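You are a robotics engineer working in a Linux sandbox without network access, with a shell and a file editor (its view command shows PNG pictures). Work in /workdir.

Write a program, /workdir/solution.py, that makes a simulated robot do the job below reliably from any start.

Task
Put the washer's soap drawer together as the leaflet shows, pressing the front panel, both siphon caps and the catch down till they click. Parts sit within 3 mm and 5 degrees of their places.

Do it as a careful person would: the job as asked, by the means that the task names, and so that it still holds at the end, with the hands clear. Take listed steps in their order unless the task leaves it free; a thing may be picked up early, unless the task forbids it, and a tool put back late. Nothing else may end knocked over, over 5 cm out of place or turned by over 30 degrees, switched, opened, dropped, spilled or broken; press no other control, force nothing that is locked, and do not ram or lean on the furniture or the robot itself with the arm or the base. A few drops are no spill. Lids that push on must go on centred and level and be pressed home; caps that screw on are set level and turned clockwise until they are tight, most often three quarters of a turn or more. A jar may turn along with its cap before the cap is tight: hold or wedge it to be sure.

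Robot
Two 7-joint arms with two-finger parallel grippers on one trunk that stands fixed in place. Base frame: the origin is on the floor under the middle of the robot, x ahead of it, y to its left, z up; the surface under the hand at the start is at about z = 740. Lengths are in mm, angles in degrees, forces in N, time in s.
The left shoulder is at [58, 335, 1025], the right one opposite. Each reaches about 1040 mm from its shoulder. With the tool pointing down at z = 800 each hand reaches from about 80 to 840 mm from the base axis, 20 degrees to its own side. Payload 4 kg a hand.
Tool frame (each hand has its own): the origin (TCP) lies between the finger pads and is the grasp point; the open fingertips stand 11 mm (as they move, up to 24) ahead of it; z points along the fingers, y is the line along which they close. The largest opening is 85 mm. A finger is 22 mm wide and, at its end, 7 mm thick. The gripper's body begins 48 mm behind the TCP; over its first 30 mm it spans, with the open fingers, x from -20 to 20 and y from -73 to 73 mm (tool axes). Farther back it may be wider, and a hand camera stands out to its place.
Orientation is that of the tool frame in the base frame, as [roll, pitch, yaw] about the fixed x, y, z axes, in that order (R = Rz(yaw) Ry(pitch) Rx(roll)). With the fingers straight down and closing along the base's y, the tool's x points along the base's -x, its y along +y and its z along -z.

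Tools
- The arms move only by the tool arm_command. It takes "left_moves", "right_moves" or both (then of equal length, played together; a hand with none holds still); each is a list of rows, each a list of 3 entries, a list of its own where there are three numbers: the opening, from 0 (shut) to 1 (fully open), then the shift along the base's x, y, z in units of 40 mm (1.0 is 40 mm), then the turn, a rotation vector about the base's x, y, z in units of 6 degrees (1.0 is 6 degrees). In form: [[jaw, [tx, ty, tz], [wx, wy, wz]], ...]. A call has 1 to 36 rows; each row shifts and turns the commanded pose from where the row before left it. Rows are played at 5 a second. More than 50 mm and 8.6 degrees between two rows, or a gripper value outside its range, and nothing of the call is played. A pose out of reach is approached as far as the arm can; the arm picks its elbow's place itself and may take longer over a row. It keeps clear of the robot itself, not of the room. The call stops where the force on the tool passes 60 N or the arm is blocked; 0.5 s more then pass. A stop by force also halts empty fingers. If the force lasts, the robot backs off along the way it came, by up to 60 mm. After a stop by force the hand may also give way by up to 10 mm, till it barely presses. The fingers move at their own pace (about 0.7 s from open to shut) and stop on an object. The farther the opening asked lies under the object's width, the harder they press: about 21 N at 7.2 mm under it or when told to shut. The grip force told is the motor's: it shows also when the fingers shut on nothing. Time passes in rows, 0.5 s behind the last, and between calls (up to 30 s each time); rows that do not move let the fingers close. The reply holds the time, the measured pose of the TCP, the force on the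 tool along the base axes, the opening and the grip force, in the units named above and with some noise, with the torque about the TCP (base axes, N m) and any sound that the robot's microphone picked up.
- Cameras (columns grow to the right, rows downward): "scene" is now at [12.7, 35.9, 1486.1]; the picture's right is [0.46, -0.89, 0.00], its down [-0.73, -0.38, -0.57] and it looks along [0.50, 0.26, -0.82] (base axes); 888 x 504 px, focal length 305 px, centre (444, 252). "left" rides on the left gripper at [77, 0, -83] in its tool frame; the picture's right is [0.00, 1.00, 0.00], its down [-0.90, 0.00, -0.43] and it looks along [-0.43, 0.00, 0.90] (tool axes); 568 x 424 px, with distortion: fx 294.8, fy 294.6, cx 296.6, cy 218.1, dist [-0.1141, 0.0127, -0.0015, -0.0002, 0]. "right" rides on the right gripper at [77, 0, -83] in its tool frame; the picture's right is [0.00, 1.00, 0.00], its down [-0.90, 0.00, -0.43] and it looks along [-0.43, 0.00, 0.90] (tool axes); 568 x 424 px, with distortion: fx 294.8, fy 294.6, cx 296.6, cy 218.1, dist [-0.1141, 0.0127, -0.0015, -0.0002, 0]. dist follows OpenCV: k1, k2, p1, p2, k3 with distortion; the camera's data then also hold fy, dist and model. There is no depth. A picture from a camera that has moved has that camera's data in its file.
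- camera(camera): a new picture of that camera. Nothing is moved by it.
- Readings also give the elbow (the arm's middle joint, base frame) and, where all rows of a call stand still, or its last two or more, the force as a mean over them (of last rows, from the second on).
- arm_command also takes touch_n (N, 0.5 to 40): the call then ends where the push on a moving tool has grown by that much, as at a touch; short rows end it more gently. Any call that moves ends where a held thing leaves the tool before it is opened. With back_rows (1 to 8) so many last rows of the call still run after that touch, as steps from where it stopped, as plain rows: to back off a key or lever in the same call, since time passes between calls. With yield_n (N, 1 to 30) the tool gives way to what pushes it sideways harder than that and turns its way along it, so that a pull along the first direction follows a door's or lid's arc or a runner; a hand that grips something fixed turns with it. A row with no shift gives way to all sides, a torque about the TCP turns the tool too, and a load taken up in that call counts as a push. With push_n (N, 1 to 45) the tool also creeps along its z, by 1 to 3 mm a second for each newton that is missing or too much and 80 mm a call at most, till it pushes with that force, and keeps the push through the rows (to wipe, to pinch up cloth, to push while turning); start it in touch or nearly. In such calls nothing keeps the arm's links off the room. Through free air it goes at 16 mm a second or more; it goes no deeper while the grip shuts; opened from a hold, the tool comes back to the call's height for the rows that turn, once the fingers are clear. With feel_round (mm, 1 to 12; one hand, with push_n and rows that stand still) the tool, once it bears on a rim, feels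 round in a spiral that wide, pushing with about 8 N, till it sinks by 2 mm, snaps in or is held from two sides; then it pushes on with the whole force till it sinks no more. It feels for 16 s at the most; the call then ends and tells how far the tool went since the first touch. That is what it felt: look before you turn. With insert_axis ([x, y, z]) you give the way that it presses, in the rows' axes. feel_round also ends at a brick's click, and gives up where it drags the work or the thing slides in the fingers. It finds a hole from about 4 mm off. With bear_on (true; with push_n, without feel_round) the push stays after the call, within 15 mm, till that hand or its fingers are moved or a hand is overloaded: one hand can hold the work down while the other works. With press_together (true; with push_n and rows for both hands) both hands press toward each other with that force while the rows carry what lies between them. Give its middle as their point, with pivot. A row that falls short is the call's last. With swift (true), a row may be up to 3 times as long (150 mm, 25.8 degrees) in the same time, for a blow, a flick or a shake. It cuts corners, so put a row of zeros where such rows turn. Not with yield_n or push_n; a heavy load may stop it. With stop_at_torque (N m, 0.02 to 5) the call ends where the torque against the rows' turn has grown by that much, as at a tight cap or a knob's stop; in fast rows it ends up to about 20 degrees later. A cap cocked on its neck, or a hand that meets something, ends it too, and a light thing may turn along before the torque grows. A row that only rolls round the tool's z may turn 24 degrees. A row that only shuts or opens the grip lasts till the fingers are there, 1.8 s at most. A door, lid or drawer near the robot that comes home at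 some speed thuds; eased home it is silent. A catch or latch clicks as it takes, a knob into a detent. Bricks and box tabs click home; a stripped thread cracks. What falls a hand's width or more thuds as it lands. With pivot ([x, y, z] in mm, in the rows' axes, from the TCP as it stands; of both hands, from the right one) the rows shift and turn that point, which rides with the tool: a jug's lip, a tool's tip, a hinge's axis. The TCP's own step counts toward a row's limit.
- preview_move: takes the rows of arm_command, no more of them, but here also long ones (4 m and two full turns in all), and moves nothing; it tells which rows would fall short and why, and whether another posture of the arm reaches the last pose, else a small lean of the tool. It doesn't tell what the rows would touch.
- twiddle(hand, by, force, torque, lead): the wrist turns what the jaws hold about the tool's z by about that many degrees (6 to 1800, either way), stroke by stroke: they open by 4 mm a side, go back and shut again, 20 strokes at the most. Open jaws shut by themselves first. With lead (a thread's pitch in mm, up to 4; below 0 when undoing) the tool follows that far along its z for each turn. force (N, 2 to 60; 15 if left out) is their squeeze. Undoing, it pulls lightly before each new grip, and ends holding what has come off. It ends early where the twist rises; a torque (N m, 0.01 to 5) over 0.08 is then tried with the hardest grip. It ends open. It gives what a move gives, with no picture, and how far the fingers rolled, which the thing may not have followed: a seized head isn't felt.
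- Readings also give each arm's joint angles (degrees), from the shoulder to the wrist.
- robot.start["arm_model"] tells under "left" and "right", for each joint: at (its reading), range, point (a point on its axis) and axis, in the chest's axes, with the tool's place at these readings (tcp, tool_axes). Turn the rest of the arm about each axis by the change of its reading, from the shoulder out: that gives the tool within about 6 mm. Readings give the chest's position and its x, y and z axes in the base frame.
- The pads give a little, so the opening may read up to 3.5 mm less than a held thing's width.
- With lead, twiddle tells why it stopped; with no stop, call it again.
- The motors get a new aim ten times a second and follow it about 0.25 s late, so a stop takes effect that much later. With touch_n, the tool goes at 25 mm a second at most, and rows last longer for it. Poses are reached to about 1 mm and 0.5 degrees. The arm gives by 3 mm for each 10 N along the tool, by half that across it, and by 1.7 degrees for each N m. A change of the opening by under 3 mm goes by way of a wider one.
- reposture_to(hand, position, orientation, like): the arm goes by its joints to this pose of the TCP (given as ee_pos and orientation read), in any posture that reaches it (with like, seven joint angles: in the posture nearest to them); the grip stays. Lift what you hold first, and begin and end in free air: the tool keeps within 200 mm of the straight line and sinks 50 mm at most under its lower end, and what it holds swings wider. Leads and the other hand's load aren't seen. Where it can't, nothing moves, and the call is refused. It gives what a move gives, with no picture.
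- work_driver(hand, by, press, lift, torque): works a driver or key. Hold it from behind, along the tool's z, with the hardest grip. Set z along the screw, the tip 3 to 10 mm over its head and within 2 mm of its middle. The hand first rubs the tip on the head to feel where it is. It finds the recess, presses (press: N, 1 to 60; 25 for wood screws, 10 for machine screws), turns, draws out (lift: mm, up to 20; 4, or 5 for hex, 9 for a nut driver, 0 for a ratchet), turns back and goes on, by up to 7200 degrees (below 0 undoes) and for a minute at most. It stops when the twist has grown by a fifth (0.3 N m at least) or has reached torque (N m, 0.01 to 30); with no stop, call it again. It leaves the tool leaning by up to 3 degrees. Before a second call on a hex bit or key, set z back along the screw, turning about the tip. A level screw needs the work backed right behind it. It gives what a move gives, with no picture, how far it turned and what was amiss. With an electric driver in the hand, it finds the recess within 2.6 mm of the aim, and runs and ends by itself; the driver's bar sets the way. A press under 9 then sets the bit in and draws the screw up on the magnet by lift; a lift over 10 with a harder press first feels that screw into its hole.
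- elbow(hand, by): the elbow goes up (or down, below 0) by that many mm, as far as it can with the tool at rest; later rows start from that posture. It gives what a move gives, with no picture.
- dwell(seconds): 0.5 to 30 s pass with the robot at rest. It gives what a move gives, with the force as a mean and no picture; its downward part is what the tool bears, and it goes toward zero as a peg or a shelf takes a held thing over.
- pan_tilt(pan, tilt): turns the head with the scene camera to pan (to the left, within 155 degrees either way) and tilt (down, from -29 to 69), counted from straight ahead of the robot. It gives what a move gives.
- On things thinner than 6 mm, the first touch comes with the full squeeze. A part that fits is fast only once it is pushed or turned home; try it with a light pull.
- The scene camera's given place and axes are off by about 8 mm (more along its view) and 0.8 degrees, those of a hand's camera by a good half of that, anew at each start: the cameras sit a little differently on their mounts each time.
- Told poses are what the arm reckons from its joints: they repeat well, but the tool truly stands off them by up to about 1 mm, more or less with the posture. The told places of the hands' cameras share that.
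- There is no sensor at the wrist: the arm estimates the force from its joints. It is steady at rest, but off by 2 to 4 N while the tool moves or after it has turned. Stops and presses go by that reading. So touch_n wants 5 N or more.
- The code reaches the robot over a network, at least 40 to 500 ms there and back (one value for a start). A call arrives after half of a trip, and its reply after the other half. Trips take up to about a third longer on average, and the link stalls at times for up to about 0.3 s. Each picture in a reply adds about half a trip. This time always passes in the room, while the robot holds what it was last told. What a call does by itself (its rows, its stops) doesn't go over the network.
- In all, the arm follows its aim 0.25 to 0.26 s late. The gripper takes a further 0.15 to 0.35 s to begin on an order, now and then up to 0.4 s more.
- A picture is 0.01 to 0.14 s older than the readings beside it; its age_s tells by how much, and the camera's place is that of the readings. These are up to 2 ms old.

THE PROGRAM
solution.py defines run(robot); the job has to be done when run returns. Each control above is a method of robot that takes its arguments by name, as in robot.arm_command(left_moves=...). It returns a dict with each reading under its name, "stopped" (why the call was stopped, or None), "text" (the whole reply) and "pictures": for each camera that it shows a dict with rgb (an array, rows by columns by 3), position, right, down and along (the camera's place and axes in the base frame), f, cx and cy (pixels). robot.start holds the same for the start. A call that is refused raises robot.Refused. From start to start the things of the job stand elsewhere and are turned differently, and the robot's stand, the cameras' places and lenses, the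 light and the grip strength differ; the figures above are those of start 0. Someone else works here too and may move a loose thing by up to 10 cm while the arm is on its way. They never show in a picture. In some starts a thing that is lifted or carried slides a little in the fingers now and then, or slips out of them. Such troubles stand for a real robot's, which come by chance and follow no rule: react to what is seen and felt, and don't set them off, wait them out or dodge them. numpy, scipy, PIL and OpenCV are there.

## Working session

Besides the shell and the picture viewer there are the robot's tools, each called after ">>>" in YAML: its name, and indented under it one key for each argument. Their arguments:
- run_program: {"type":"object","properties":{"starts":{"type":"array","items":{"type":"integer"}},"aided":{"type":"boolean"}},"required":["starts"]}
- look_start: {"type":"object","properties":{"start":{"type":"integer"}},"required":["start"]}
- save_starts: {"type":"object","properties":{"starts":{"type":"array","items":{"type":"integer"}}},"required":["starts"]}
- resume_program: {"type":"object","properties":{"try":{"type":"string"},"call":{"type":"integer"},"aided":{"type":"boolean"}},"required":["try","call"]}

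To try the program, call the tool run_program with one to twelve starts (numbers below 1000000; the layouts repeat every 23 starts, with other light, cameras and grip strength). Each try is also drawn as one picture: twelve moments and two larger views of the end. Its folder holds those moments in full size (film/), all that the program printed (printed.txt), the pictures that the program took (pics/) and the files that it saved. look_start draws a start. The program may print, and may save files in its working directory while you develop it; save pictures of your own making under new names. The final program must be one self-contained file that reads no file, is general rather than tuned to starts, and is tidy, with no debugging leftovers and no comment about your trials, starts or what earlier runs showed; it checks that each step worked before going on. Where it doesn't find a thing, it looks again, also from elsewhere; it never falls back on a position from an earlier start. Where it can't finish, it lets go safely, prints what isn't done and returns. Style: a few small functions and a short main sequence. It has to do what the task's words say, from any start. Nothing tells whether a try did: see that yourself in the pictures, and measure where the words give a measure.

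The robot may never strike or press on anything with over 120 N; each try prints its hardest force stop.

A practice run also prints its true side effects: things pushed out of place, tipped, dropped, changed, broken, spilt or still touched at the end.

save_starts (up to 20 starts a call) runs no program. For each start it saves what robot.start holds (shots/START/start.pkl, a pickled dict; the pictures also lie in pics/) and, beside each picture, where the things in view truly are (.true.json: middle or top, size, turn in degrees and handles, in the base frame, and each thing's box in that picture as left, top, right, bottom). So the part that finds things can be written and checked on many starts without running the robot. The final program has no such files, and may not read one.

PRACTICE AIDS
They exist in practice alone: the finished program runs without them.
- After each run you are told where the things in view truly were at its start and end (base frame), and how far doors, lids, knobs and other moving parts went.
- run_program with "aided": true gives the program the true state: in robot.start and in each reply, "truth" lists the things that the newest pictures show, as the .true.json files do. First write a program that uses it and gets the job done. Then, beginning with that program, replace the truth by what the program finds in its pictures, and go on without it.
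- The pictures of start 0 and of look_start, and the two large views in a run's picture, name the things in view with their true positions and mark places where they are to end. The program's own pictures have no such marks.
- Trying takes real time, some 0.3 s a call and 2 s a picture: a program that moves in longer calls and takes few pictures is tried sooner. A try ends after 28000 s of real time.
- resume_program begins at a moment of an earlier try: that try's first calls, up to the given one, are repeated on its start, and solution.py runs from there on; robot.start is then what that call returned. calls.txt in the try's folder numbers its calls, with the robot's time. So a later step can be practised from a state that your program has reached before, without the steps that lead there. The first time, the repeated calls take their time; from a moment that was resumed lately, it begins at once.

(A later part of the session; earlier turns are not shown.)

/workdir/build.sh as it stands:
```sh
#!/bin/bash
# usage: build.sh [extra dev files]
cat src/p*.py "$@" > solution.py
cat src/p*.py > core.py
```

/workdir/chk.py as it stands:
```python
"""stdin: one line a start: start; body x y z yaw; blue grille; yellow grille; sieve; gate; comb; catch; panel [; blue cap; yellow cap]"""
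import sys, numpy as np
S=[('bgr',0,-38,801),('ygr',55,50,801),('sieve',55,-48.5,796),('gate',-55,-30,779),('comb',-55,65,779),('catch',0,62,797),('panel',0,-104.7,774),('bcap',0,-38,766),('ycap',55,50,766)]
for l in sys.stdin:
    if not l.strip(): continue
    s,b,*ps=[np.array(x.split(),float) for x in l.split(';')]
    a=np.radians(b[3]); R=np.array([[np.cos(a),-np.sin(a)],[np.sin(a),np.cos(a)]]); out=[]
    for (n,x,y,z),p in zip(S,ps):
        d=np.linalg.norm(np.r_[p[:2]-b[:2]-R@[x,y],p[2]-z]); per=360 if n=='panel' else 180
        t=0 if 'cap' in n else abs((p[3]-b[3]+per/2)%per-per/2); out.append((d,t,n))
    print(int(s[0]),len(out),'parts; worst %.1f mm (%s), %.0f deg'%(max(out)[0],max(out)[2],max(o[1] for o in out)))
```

```bash
cd /workdir && ./build.sh && for s in 12 8 7 1; do echo == $s; grep -E "INJECTED|PLAN body|BODY SLID|TROUBLE|SLIP|FALLEN|PLAN (powder|liquid).* pick|down [0-9]{2}|reach" runs/043_start$s/log.txt | cut -c1-130; done; tail -7 runs/043_start12/log.txt | cut -c1-120; python chk.py <<'E'
8; 744 82 771 142; 767 111 801 -38; 670 76 801 -38; 731 154 796 142; 805 72 779 -38; 747 -4 779 -38; 706 33 797 -38; 809 164 774 142
7; 723 28 771 -77; 686 19 801 103; 784 -14 801 103; 688 -36 796 -77; 681 74 779 -77; 774 97 779 -77; 783 42 797 -77; 621 4 774 -77
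1; 720 69 771 170; 727 106 801 170; 658 29 801 -10; 674 126 796 170; 780 89 779 -10; 763 -5 779 -10; 710 8 797 170; 738 172 774 170
E
```

```text
== 12
 284.3 PLAN powder comb pick right w26 cost 20 tilts 16 16 seat cpu 0
 301.1 INJECTED no plan powder comb
 301.1 PLAN body left [ 82. -45.  66.]
 306.0 SLIP right [ 460.5 -473.3 1002.3] from [ 750.8 -239.8  886.9] to [ 400. -520. 1020.] w 0.0
 306.0 TROUBLE in slide_body the powder comb slipped out of the fingers
 322.8 FALLEN powder comb [ 578. -377.  742.   90.] 0.78 F v56-59 cpu 15 ('true', array([ 577., -377.,  742.,   90.]))
 362.9 FALLEN powder comb [ 577. -377.  742.   90.] 0.70 F v60-62 cpu 18 ('true', array([ 577., -377.,  742.,   90.]))
 362.9 PLAN powder comb pick right w50 cost 231 tilts 2 2 [ 593.4 -293.9  741.8   -6.5   90. ] cpu 2
 422.6 PLAN powder comb pick right w26 cost 149 tilts 50 40 seat cpu 2
 478.3 PLAN liquid gate pick right w4 cost 35 tilts 16 16 seat cpu 0
 493.9 INJECTED no plan liquid gate
 493.9 PLAN body left [ 82. -45.  66.]
 513.5 BODY SLID [690.7 -36.  739.9 177.4   0.3] cpu 1
== 8
  79.1 PLAN body left [-28.   4.  76.]
 109.8 BODY SLID [706.1  83.1 739.7 142.3   0.2] cpu 2
 393.8 PLAN powder comb pick right w26 cost 12 tilts 8 8 seat cpu 0
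 412.6 INJECTED no plan powder comb
 412.6 PLAN body left [ 83. -45.  66.]
 436.5 BODY SLID [723.6  81.8 739.8 142.5   0.1] cpu 0
 497.2 PLAN liquid gate pick right w26 cost 36 tilts 32 32 seat cpu 0
 510.7 INJECTED no plan liquid gate
 510.7 PLAN body left [ 83. -45.  66.]
 536.8 BODY SLID [743.6  83.1 739.7 142.    0.3] cpu 1
== 7
 309.9 PLAN powder comb pick right w4 cost 79 tilts 56 56 seat cpu 2
 309.9 PLAN body left [-82.  17.  67.]
 332.4 BODY SLID [701.6  48.7 739.8 -75.2   0.1] cpu 4
 352.3 PLAN powder comb pick right w26 cost 30 tilts 24 24 seat cpu 0
 375.5 INJECTED no plan powder comb
 375.5 PLAN body left [-82.  19.  66.]
 397.6 BODY SLID [702.   28.  740.  -75.5   0.1] cpu 1
 453.5 PLAN liquid gate pick right w26 cost 12 tilts 8 8 seat cpu 0
 466.0 INJECTED no plan liquid gate
 466.0 PLAN body left [-83.  19.  66.]
 487.5 BODY SLID [722.8  27.2 740.1 -76.    0.2] cpu 1
== 1
  66.6 PLAN body left [ 82. -45.  66.]
  95.6 BODY SLID [696.1  93.1 739.8 170.    0. ] cpu 1
 382.8 PLAN powder comb pick right w26 cost 28 tilts 24 24 seat cpu 0
 401.7 INJECTED no plan powder comb
 401.7 PLAN body left [ 83. -45.  66.]
 424.9 BODY SLID [699.8  72.2 739.5 170.4   0.2] cpu 1
 479.3 PLAN liquid gate pick right w26 cost 46 tilts 40 40 seat cpu 2
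 494.5 INJECTED no plan liquid gate
 494.5 PLAN body left [ 82. -45.  66.]
 518.0 BODY SLID [719.7  70.2 739.6 170.3   0.1] cpu 1
 646.7    fit powder comb v [107, 108, 109] [ 0.   0.4  0.3 -1.1 -0.5 -0.6] 0.47
 646.7    fit powder comb v [107, 108, 109] [ 0.3  0.6  0.6 -1.2 -0.4 -0.5] 0.43
 646.7    fit liquid gate v [107, 108, 109] [ 0.2  0.2  0.1  0.4  0.  -0.8] 0.92
 646.7    fit liquid gate v [107, 108, 109] [ 0.4  0.5  0.3  0.1  0.1 -0.8] 0.89
 646.7    fit tablet sieve v [107, 108, 109] [-0.5 -0.9  0.4  0.3  0.3 -0.7] 0.56
 646.7    fit tablet sieve v [107, 108, 109] [ 0.8 -2.6 -0.   0.9  2.   0. ] 0.52
 655.2 END cpu 85
8 7 parts; worst 1.0 mm (bgr), 0 deg
7 7 parts; worst 0.9 mm (gate), 0 deg
1 7 parts; worst 0.9 mm (ygr), 0 deg
```

```bash
cd /workdir && ./build.sh && cp -r src src_v5 && cp solution.py final_v5.py && awk 'length>120' solution.py; grep -n -i -E "dev|debug|trial|pickle|truth|INJECT" solution.py; python -c "import solution; print('ok')"
```

```text
ok
```

>>> run_program:
  starts: [149,150,151,152,153,154,155,156,157,158,159,168]

```text
start 149: the program ran to its end; ended at 578 s after 279 calls; force stops 0; side effects: none; picture: runs/044_start149/film.png
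truly, at the start (base frame, mm): soap drawer body middle [489.0, -2.0, 771.0], turned -173.0 degrees; blue grille middle [713.0, -39.0, 753.0], turned 169.0 degrees; yellow grille middle [645.0, -202.0, 753.0], turned -112.0 degrees; tablet sieve middle [580.0, -311.0, 762.0], turned -95.0 degrees; liquid gate middle [720.0, -305.0, 781.0], turned -98.0 degrees; powder comb middle [760.0, -310.0, 781.0], turned -98.0 degrees; blue siphon cap middle [729.0, 180.0, 758.0], turned -61.0 degrees; yellow siphon cap middle [737.0, -222.0, 758.0], turned -167.0 degrees; release catch middle [502.0, 175.0, 751.0], turned 33.0 degrees; drawer front panel middle [653.0, 173.0, 773.0], turned -98.0 degrees; small pine holder middle [740.0, -308.0, 753.0], turned -8.0 degrees
truly, at the end (base frame, mm): soap drawer body middle [490.0, -7.0, 771.0], turned -173.0 degrees; blue grille middle [485.0, 31.0, 801.0], turned -173.0 degrees; yellow grille middle [442.0, -63.0, 801.0], turned 7.0 degrees; tablet sieve middle [429.0, 34.0, 796.0], turned -173.0 degrees; liquid gate middle [540.0, 30.0, 779.0], turned 8.0 degrees; powder comb middle [553.0, -64.0, 779.0], turned 7.0 degrees; blue siphon cap middle [485.0, 31.0, 766.0], turned 102.0 degrees; yellow siphon cap middle [442.0, -63.0, 766.0], turned 79.0 degrees; release catch middle [498.0, -68.0, 797.0], turned 8.0 degrees; drawer front panel middle [476.0, 97.0, 774.0], turned -173.0 degrees
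Looking again: the front panel slipped out of the fingers

start 150: the program ran to its end; ended at 468 s after 269 calls; force stops 0; side effects: none; picture: runs/044_start150/film.png
truly, at the start (base frame, mm): soap drawer body middle [687.0, -17.0, 771.0], turned 177.0 degrees; blue grille middle [583.0, 166.0, 753.0], turned -169.0 degrees; yellow grille middle [528.0, -281.0, 753.0], turned 168.0 degrees; tablet sieve middle [526.0, -99.0, 762.0], turned -18.0 degrees; liquid gate middle [715.0, -232.0, 781.0], turned -103.0 degrees; powder comb middle [754.0, -241.0, 781.0], turned -103.0 degrees; blue siphon cap middle [704.0, 172.0, 758.0], turned -86.0 degrees; yellow siphon cap middle [659.0, -192.0, 758.0], turned -109.0 degrees; release catch middle [475.0, 74.0, 751.0], turned 4.0 degrees; drawer front panel middle [601.0, 313.0, 773.0], turned 163.0 degrees
truly, at the end (base frame, mm): soap drawer body middle [687.0, -20.0, 771.0], turned 177.0 degrees; blue grille middle [689.0, 18.0, 801.0], turned 177.0 degrees; yellow grille middle [630.0, -67.0, 801.0], turned 177.0 degrees; tablet sieve middle [634.0, 32.0, 796.0], turned -3.0 degrees; liquid gate middle [744.0, 7.0, 779.0], turned 176.0 degrees; powder comb middle [739.0, -88.0, 779.0], turned -3.0 degrees; blue siphon cap middle [689.0, 18.0, 766.0], turned -63.0 degrees; release catch middle [683.0, -82.0, 797.0], turned -3.0 degrees; drawer front panel middle [693.0, 85.0, 774.0], turned 177.0 degrees
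Looking again: the blue siphon cap is not where it was

start 151: the program ran to its end; ended at 452 s after 258 calls; force stops 0; side effects: none; picture: runs/044_start151/film.png
truly, at the start (base frame, mm): soap drawer body middle [650.0, 19.0, 771.0], turned -3.0 degrees; blue grille middle [651.0, 211.0, 753.0], turned -46.0 degrees; yellow grille middle [533.0, -227.0, 753.0], turned 163.0 degrees; tablet sieve middle [506.0, 38.0, 762.0], turned 1.0 degrees; liquid gate middle [825.0, -245.0, 781.0], turned -71.0 degrees; powder comb middle [863.0, -232.0, 781.0], turned -71.0 degrees; blue siphon cap middle [769.0, 192.0, 758.0], turned -87.0 degrees; yellow siphon cap middle [731.0, -177.0, 758.0], turned -124.0 degrees; release catch middle [486.0, 152.0, 751.0], turned -110.0 degrees; drawer front panel middle [645.0, 334.0, 773.0], turned 1.0 degrees; small pine holder middle [844.0, -238.0, 753.0], turned 19.0 degrees
truly, at the end (base frame, mm): soap drawer body middle [652.0, 19.0, 771.0], turned -3.0 degrees; blue grille middle [651.0, -19.0, 801.0], turned 178.0 degrees; yellow grille middle [710.0, 67.0, 801.0], turned 177.0 degrees; tablet sieve middle [705.0, -32.0, 796.0], turned -3.0 degrees; liquid gate middle [597.0, -8.0, 779.0], turned -2.0 degrees; powder comb middle [601.0, 87.0, 779.0], turned -3.0 degrees; release catch middle [655.0, 81.0, 797.0], turned 178.0 degrees; drawer front panel middle [648.0, -86.0, 774.0], turned -3.0 degrees

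start 152: the program ran to its end; ended at 469 s after 256 calls; force stops 0; side effects: none; picture: runs/044_start152/film.png
truly, at the start (base frame, mm): soap drawer body middle [587.0, -27.0, 771.0], turned -178.0 degrees; blue grille middle [406.0, -1.0, 753.0], turned 58.0 degrees; yellow grille middle [551.0, -227.0, 753.0], turned -49.0 degrees; tablet sieve middle [517.0, -400.0, 762.0], turned 170.0 degrees; liquid gate middle [652.0, -317.0, 781.0], turned -116.0 degrees; powder comb middle [687.0, -335.0, 781.0], turned -116.0 degrees; blue siphon cap middle [597.0, 108.0, 758.0], turned -26.0 degrees; yellow siphon cap middle [643.0, -236.0, 758.0], turned 106.0 degrees; release catch middle [442.0, 115.0, 751.0], turned -107.0 degrees; drawer front panel middle [570.0, 258.0, 773.0], turned -161.0 degrees; small pine holder middle [670.0, -326.0, 753.0], turned -26.0 degrees
truly, at the end (base frame, mm): soap drawer body middle [587.0, -31.0, 771.0], turned -178.0 degrees; blue grille middle [585.0, 6.0, 801.0], turned 3.0 degrees; yellow grille middle [534.0, -83.0, 801.0], turned 2.0 degrees; tablet sieve middle [529.0, 15.0, 796.0], turned -177.0 degrees; powder comb middle [645.0, -94.0, 779.0], turned 2.0 degrees; blue siphon cap middle [585.0, 7.0, 766.0], turned 64.0 degrees; release catch middle [589.0, -93.0, 797.0], turned -178.0 degrees; drawer front panel middle [582.0, 73.0, 774.0], turned -178.0 degrees; small pine holder middle [669.0, -326.0, 753.0], turned -26.0 degrees

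start 153: the program ran to its end; ended at 492 s after 273 calls; force stops 0; side effects: none; picture: runs/044_start153/film.png
truly, at the start (base frame, mm): soap drawer body middle [649.0, 0.0, 771.0], turned 89.0 degrees; blue grille middle [443.0, 65.0, 753.0], turned -175.0 degrees; yellow grille middle [448.0, -99.0, 753.0], turned 15.0 degrees; tablet sieve middle [477.0, -323.0, 762.0], turned -67.0 degrees; liquid gate middle [531.0, -193.0, 781.0], turned -93.0 degrees; powder comb middle [571.0, -195.0, 781.0], turned -93.0 degrees; blue siphon cap middle [708.0, 163.0, 758.0], turned 73.0 degrees; yellow siphon cap middle [646.0, -133.0, 758.0], turned -75.0 degrees; release catch middle [567.0, 176.0, 751.0], turned -13.0 degrees; drawer front panel middle [620.0, 300.0, 773.0], turned -12.0 degrees; small pine holder middle [551.0, -194.0, 753.0], turned -3.0 degrees
truly, at the end (base frame, mm): soap drawer body middle [646.0, 0.0, 771.0], turned 89.0 degrees; blue grille middle [684.0, 0.0, 801.0], turned -91.0 degrees; yellow grille middle [598.0, 56.0, 801.0], turned 89.0 degrees; tablet sieve middle [696.0, 54.0, 796.0], turned -91.0 degrees; liquid gate middle [676.0, -55.0, 779.0], turned -91.0 degrees; powder comb middle [581.0, -54.0, 779.0], turned -91.0 degrees; release catch middle [584.0, 1.0, 797.0], turned 89.0 degrees; drawer front panel middle [751.0, -1.0, 774.0], turned 89.0 degrees; small pine holder middle [550.0, -195.0, 753.0], turned -3.0 degrees

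start 154: the program ran to its end; ended at 576 s after 296 calls; force stops 0; side effects: none; picture: runs/044_start154/film.png
truly, at the start (base frame, mm): soap drawer body middle [652.0, 47.0, 771.0], turned -6.0 degrees; blue grille middle [525.0, 297.0, 753.0], turned -72.0 degrees; yellow grille middle [626.0, -120.0, 753.0], turned 105.0 degrees; tablet sieve middle [498.0, -103.0, 762.0], turned 10.0 degrees; liquid gate middle [587.0, -234.0, 781.0], turned -102.0 degrees; powder comb middle [627.0, -242.0, 781.0], turned -102.0 degrees; blue siphon cap middle [807.0, 137.0, 758.0], turned -130.0 degrees; yellow siphon cap middle [755.0, -110.0, 758.0], turned -95.0 degrees; release catch middle [457.0, 114.0, 751.0], turned -86.0 degrees; drawer front panel middle [692.0, 351.0, 773.0], turned -112.0 degrees; small pine holder middle [607.0, -238.0, 753.0], turned -12.0 degrees
truly, at the end (base frame, mm): soap drawer body middle [652.0, 49.0, 771.0], turned -8.0 degrees; blue grille middle [647.0, 11.0, 801.0], turned 172.0 degrees; yellow grille middle [714.0, 91.0, 801.0], turned 172.0 degrees; tablet sieve middle [700.0, -6.0, 796.0], turned -8.0 degrees; liquid gate middle [594.0, 27.0, 779.0], turned -8.0 degrees; powder comb middle [607.0, 121.0, 779.0], turned -8.0 degrees; release catch middle [661.0, 111.0, 797.0], turned 172.0 degrees; drawer front panel middle [638.0, -55.0, 774.0], turned -8.0 degrees; small pine holder middle [607.0, -238.0, 753.0], turned -12.0 degrees
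Looking again: the yellow grille is not where it was
Looking again: the tablet sieve slipped out of the fingers

start 155: the program ran to its end; ended at 519 s after 258 calls; force stops 0; side effects: none; picture: runs/044_start155/film.png
truly, at the start (base frame, mm): soap drawer body middle [606.0, 32.0, 771.0], turned 174.0 degrees; blue grille middle [418.0, 67.0, 753.0], turned -137.0 degrees; yellow grille middle [420.0, -60.0, 753.0], turned -57.0 degrees; tablet sieve middle [577.0, -217.0, 762.0], turned -133.0 degrees; liquid gate middle [704.0, -287.0, 781.0], turned -94.0 degrees; powder comb middle [744.0, -289.0, 781.0], turned -94.0 degrees; blue siphon cap middle [704.0, 198.0, 758.0], turned -93.0 degrees; yellow siphon cap middle [650.0, -106.0, 758.0], turned -110.0 degrees; release catch middle [400.0, 194.0, 751.0], turned -125.0 degrees; drawer front panel middle [568.0, 283.0, 773.0], turned 9.0 degrees; small pine holder middle [724.0, -288.0, 753.0], turned -4.0 degrees; leaflet middle [847.0, 67.0, 873.0], turned -89.0 degrees
truly, at the end (base frame, mm): soap drawer body middle [606.0, 29.0, 771.0], turned 174.0 degrees; blue grille middle [611.0, 67.0, 801.0], turned 174.0 degrees; yellow grille middle [547.0, -14.0, 801.0], turned -6.0 degrees; tablet sieve middle [557.0, 84.0, 796.0], turned 173.0 degrees; liquid gate middle [665.0, 53.0, 779.0], turned -7.0 degrees; powder comb middle [654.0, -41.0, 779.0], turned -7.0 degrees; release catch middle [599.0, -33.0, 797.0], turned 174.0 degrees; drawer front panel middle [618.0, 133.0, 774.0], turned 174.0 degrees

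start 156: the program ran to its end; ended at 486 s after 275 calls; force stops 0; side effects: none; picture: runs/044_start156/film.png
truly, at the start (base frame, mm): soap drawer body middle [690.0, 100.0, 771.0], turned 84.0 degrees; blue grille middle [477.0, 153.0, 753.0], turned -99.0 degrees; yellow grille middle [610.0, -77.0, 753.0], turned -161.0 degrees; tablet sieve middle [561.0, -305.0, 762.0], turned -107.0 degrees; liquid gate middle [651.0, -197.0, 781.0], turned -118.0 degrees; powder comb middle [686.0, -216.0, 781.0], turned -118.0 degrees; blue siphon cap middle [607.0, 257.0, 758.0], turned -120.0 degrees; yellow siphon cap middle [732.0, -47.0, 758.0], turned 128.0 degrees; release catch middle [536.0, 229.0, 751.0], turned 49.0 degrees; drawer front panel middle [685.0, 376.0, 773.0], turned -7.0 degrees; small pine holder middle [668.0, -206.0, 753.0], turned -28.0 degrees
truly, at the end (base frame, mm): soap drawer body middle [669.0, 103.0, 771.0], turned 34.0 degrees; blue grille middle [690.0, 72.0, 801.0], turned -146.0 degrees; yellow grille middle [687.0, 175.0, 801.0], turned -146.0 degrees; tablet sieve middle [742.0, 93.0, 796.0], turned -146.0 degrees; liquid gate middle [641.0, 47.0, 779.0], turned -146.0 degrees; powder comb middle [587.0, 127.0, 779.0], turned 34.0 degrees; release catch middle [634.0, 155.0, 797.0], turned 34.0 degrees; drawer front panel middle [728.0, 16.0, 774.0], turned 34.0 degrees

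start 157: the program ran to its end; ended at 556 s after 269 calls; force stops 0; side effects: none; picture: runs/044_start157/film.png
truly, at the start (base frame, mm): soap drawer body middle [693.0, 130.0, 771.0], turned 171.0 degrees; blue grille middle [534.0, 246.0, 753.0], turned 10.0 degrees; yellow grille middle [491.0, 51.0, 753.0], turned -150.0 degrees; tablet sieve middle [596.0, -94.0, 762.0], turned -95.0 degrees; liquid gate middle [753.0, -143.0, 781.0], turned -117.0 degrees; powder comb middle [789.0, -161.0, 781.0], turned -117.0 degrees; blue siphon cap middle [690.0, 291.0, 758.0], turned -62.0 degrees; yellow siphon cap middle [722.0, -21.0, 758.0], turned -96.0 degrees; release catch middle [438.0, 264.0, 751.0], turned -31.0 degrees; drawer front panel middle [647.0, 428.0, 773.0], turned 4.0 degrees
truly, at the end (base frame, mm): soap drawer body middle [695.0, 127.0, 771.0], turned 171.0 degrees; blue grille middle [701.0, 164.0, 801.0], turned -9.0 degrees; yellow grille middle [633.0, 86.0, 801.0], turned 171.0 degrees; tablet sieve middle [648.0, 183.0, 796.0], turned -9.0 degrees; liquid gate middle [754.0, 148.0, 779.0], turned -9.0 degrees; powder comb middle [739.0, 54.0, 779.0], turned -9.0 degrees; release catch middle [685.0, 66.0, 797.0], turned 171.0 degrees; drawer front panel middle [711.0, 230.0, 774.0], turned 171.0 degrees

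start 158: the program ran to its end; ended at 511 s after 264 calls; force stops 0; side effects: none; picture: runs/044_start158/film.png
truly, at the start (base frame, mm): soap drawer body middle [653.0, 131.0, 771.0], turned -94.0 degrees; blue grille middle [474.0, 76.0, 753.0], turned 156.0 degrees; yellow grille middle [492.0, -128.0, 753.0], turned -121.0 degrees; tablet sieve middle [653.0, -40.0, 762.0], turned -8.0 degrees; liquid gate middle [601.0, -207.0, 781.0], turned -72.0 degrees; powder comb middle [639.0, -195.0, 781.0], turned -72.0 degrees; blue siphon cap middle [705.0, 260.0, 758.0], turned -92.0 degrees; yellow siphon cap middle [743.0, 5.0, 758.0], turned -7.0 degrees; release catch middle [447.0, 266.0, 751.0], turned -17.0 degrees; drawer front panel middle [614.0, 344.0, 773.0], turned -19.0 degrees; small pine holder middle [620.0, -201.0, 753.0], turned 18.0 degrees
truly, at the end (base frame, mm): soap drawer body middle [657.0, 131.0, 771.0], turned -94.0 degrees; blue grille middle [619.0, 133.0, 801.0], turned 86.0 degrees; yellow grille middle [703.0, 73.0, 801.0], turned -94.0 degrees; tablet sieve middle [605.0, 80.0, 796.0], turned -94.0 degrees; liquid gate middle [631.0, 188.0, 779.0], turned 86.0 degrees; powder comb middle [726.0, 182.0, 779.0], turned -93.0 degrees; blue siphon cap middle [619.0, 134.0, 766.0], turned 131.0 degrees; release catch middle [719.0, 127.0, 797.0], turned 86.0 degrees; drawer front panel middle [552.0, 138.0, 774.0], turned -94.0 degrees

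start 159: the program ran to its end; ended at 566 s after 280 calls; force stops 0; side effects: none; picture: runs/044_start159/film.png
truly, at the start (base frame, mm): soap drawer body middle [664.0, -86.0, 771.0], turned 25.0 degrees; blue grille middle [478.0, 0.0, 753.0], turned -176.0 degrees; yellow grille middle [479.0, -265.0, 753.0], turned 12.0 degrees; tablet sieve middle [801.0, -426.0, 762.0], turned 45.0 degrees; liquid gate middle [658.0, -335.0, 781.0], turned -76.0 degrees; powder comb middle [696.0, -326.0, 781.0], turned -76.0 degrees; blue siphon cap middle [694.0, 172.0, 758.0], turned -88.0 degrees; yellow siphon cap middle [743.0, -259.0, 758.0], turned 99.0 degrees; release catch middle [429.0, 99.0, 751.0], turned -75.0 degrees; drawer front panel middle [552.0, 211.0, 773.0], turned 157.0 degrees; small pine holder middle [677.0, -331.0, 753.0], turned 14.0 degrees
truly, at the end (base frame, mm): soap drawer body middle [672.0, -83.0, 771.0], turned 26.0 degrees; blue grille middle [689.0, -117.0, 801.0], turned -154.0 degrees; yellow grille middle [700.0, -15.0, 801.0], turned 26.0 degrees; tablet sieve middle [743.0, -102.0, 796.0], turned 26.0 degrees; liquid gate middle [637.0, -135.0, 779.0], turned -154.0 degrees; powder comb middle [595.0, -49.0, 779.0], turned -154.0 degrees; yellow siphon cap middle [700.0, -14.0, 766.0], turned 106.0 degrees; release catch middle [645.0, -28.0, 797.0], turned -154.0 degrees; drawer front panel middle [718.0, -178.0, 774.0], turned 26.0 degrees; small pine holder middle [677.0, -331.0, 753.0], turned 14.0 degrees
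Looking again: the front panel slipped out of the fingers

start 168: the program ran to its end; ended at 487 s after 273 calls; force stops 0; side effects: none; picture: runs/044_start168/film.png
truly, at the start (base frame, mm): soap drawer body middle [716.0, 71.0, 771.0], turned -100.0 degrees; blue grille middle [587.0, 274.0, 753.0], turned -7.0 degrees; yellow grille middle [531.0, -5.0, 753.0], turned 83.0 degrees; tablet sieve middle [529.0, 141.0, 762.0], turned 91.0 degrees; liquid gate middle [680.0, -249.0, 781.0], turned -69.0 degrees; powder comb middle [717.0, -234.0, 781.0], turned -69.0 degrees; blue siphon cap middle [719.0, 256.0, 758.0], turned -68.0 degrees; yellow siphon cap middle [662.0, -102.0, 758.0], turned 96.0 degrees; release catch middle [503.0, 247.0, 751.0], turned -65.0 degrees; drawer front panel middle [690.0, 368.0, 773.0], turned 1.0 degrees; small pine holder middle [699.0, -242.0, 753.0], turned 21.0 degrees
truly, at the end (base frame, mm): soap drawer body middle [680.0, 71.0, 771.0], turned -125.0 degrees; blue grille middle [649.0, 93.0, 801.0], turned 55.0 degrees; yellow grille middle [690.0, -2.0, 801.0], turned 55.0 degrees; tablet sieve middle [609.0, 54.0, 796.0], turned 55.0 degrees; liquid gate middle [686.0, 134.0, 779.0], turned 55.0 degrees; powder comb middle [765.0, 79.0, 779.0], turned 55.0 degrees; release catch middle [731.0, 36.0, 797.0], turned -125.0 degrees; drawer front panel middle [594.0, 131.0, 774.0], turned -125.0 degrees
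```

```bash
cd /workdir && python chk.py <<'E'
149; 490 -7 771 -173; 485 31 801 -173; 442 -63 801 7; 429 34 796 -173; 540 30 779 8; 553 -64 779 7; 498 -68 797 8; 476 97 774 -173; 485 31 766 0; 442 -63 766 0
150; 687 -20 771 177; 689 18 801 177; 630 -67 801 177; 634 32 796 -3; 744 7 779 176; 739 -88 779 -3; 683 -82 797 -3; 693 85 774 177; 689 18 766 0
151; 652 19 771 -3; 651 -19 801 178; 710 67 801 177; 705 -32 796 -3; 597 -8 779 -2; 601 87 779 -3; 655 81 797 178; 648 -86 774 -3
152; 587 -31 771 -178; 585 6 801 3; 534 -83 801 2; 529 15 796 -177; 640.9 0.9 779 2; 645 -94 779 2; 589 -93 797 -178; 582 73 774 -178; 585 7 766 0
153; 646 0 771 89; 684 0 801 -91; 598 56 801 89; 696 54 796 -91; 676 -55 779 -91; 581 -54 779 -91; 584 1 797 89; 751 -1 774 89
154; 652 49 771 -8; 647 11 801 172; 714 91 801 172; 700 -6 796 -8; 594 27 779 -8; 607 121 779 -8; 661 111 797 172; 638 -55 774 -8
155; 606 29 771 174; 611 67 801 174; 547 -14 801 -6; 557 84 796 173; 665 53 779 -7; 654 -41 779 -7; 599 -33 797 174; 618 133 774 174
156; 669 103 771 34; 690 72 801 -146; 687 175 801 -146; 742 93 796 -146; 641 47 779 -146; 587 127 779 34; 634 155 797 34; 728 16 774 34
157; 695 127 771 171; 701 164 801 -9; 633 86 801 171; 648 183 796 -9; 754 148 779 -9; 739 54 779 -9; 685 66 797 171; 711 230 774 171
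158; 657 131 771 -94; 619 133 801 86; 703 73 801 -94; 605 80 796 -94; 631 188 779 86; 726 182 779 -93; 719 127 797 86; 552 138 774 -94; 619 134 766 0
159; 672 -83 771 26; 689 -117 801 -154; 700 -15 801 26; 743 -102 796 26; 637 -135 779 -154; 595 -49 779 -154; 645 -28 797 -154; 718 -178 774 26
168; 680 71 771 -125; 649 93 801 55; 690 -2 801 55; 609 54 796 55; 686 134 779 55; 765 79 779 55; 731 36 797 -125; 594 131 774 -125
E
echo "(152's gate is not in the truth list: the line above holds a placeholder for it)"
cat > endm.py <<'E'
import sys,glob,cv2,numpy as np,re
ims=[]
for r in sorted(glob.glob(f'runs/{sys.argv[1]}_*')):
    f=sorted(glob.glob(r+'/pics/*.png')); im=cv2.imread(f[-2])[20:320,134:434].copy()
    cv2.putText(im,r.split('start')[1],(4,18),0,.6,(0,255,0),2); ims.append(im)
while len(ims)%4: ims.append(0*ims[0])
cv2.imwrite('v/a.png',np.vstack([np.hstack(ims[i:i+4]) for i in range(0,len(ims),4)]))
E
python endm.py 044; ls runs/044_start152/pics/*.png | wc -l; tail -12 runs/044_start152/calls.txt
```

```text
149 9 parts; worst 1.2 mm (panel), 1 deg
150 8 parts; worst 0.9 mm (sieve), 1 deg
151 7 parts; worst 1.5 mm (panel), 1 deg
152 8 parts; worst 1.5 mm (panel), 1 deg
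153 7 parts; worst 1.1 mm (gate), 0 deg
154 7 parts; worst 0.7 mm (sieve), 0 deg
155 7 parts; worst 1.3 mm (ygr), 1 deg
156 7 parts; worst 0.9 mm (gate), 0 deg
157 7 parts; worst 0.6 mm (sieve), 0 deg
158 8 parts; worst 0.7 mm (comb), 1 deg
159 7 parts; worst 1.6 mm (gate), 0 deg
168 7 parts; worst 1.2 mm (gate), 0 deg
(152's gate is not in the truth list: the line above holds a placeholder for it)
92
245 447.2 s arm_command
246 449.0 s arm_command
247 449.1 s camera
248 455.2 s arm_command
249 455.3 s camera
250 458.6 s arm_command
251 458.7 s camera
252 461.4 s arm_command
253 461.5 s camera
254 464.4 s arm_command
255 465.2 s arm_command
256 469.0 s arm_command
```

View /workdir/v/a.png

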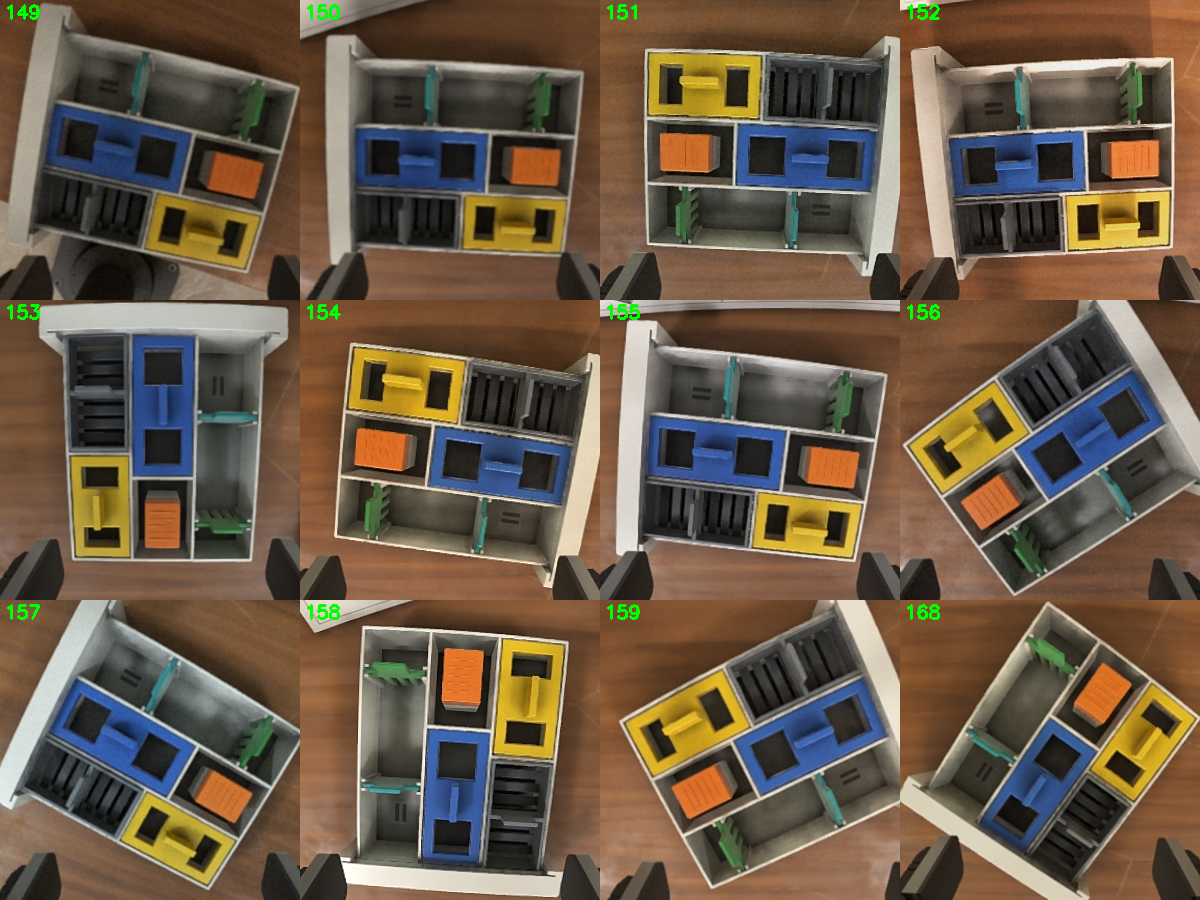

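```bash
cd /workdir && cmp solution.py final_v5.py; cat runs/044_start152/pics/$(ls runs/044_start152/pics | grep json | tail -1) | head -c 700
```

```text
{"position": [593.1, -20.6, 1049.0], "right": [0.8679, -0.4967, 0.0002], "down": [-0.4884, -0.8531, 0.1835], "along": [-0.0909, -0.1594, -0.9831], "f": 294.8, "cx": 296.6, "cy": 218.1, "fy": 294.6, "dist": [-0.1141, 0.0127, -0.0015, -0.0002, 0], "model": "radial", "age_s": 0.015}
```

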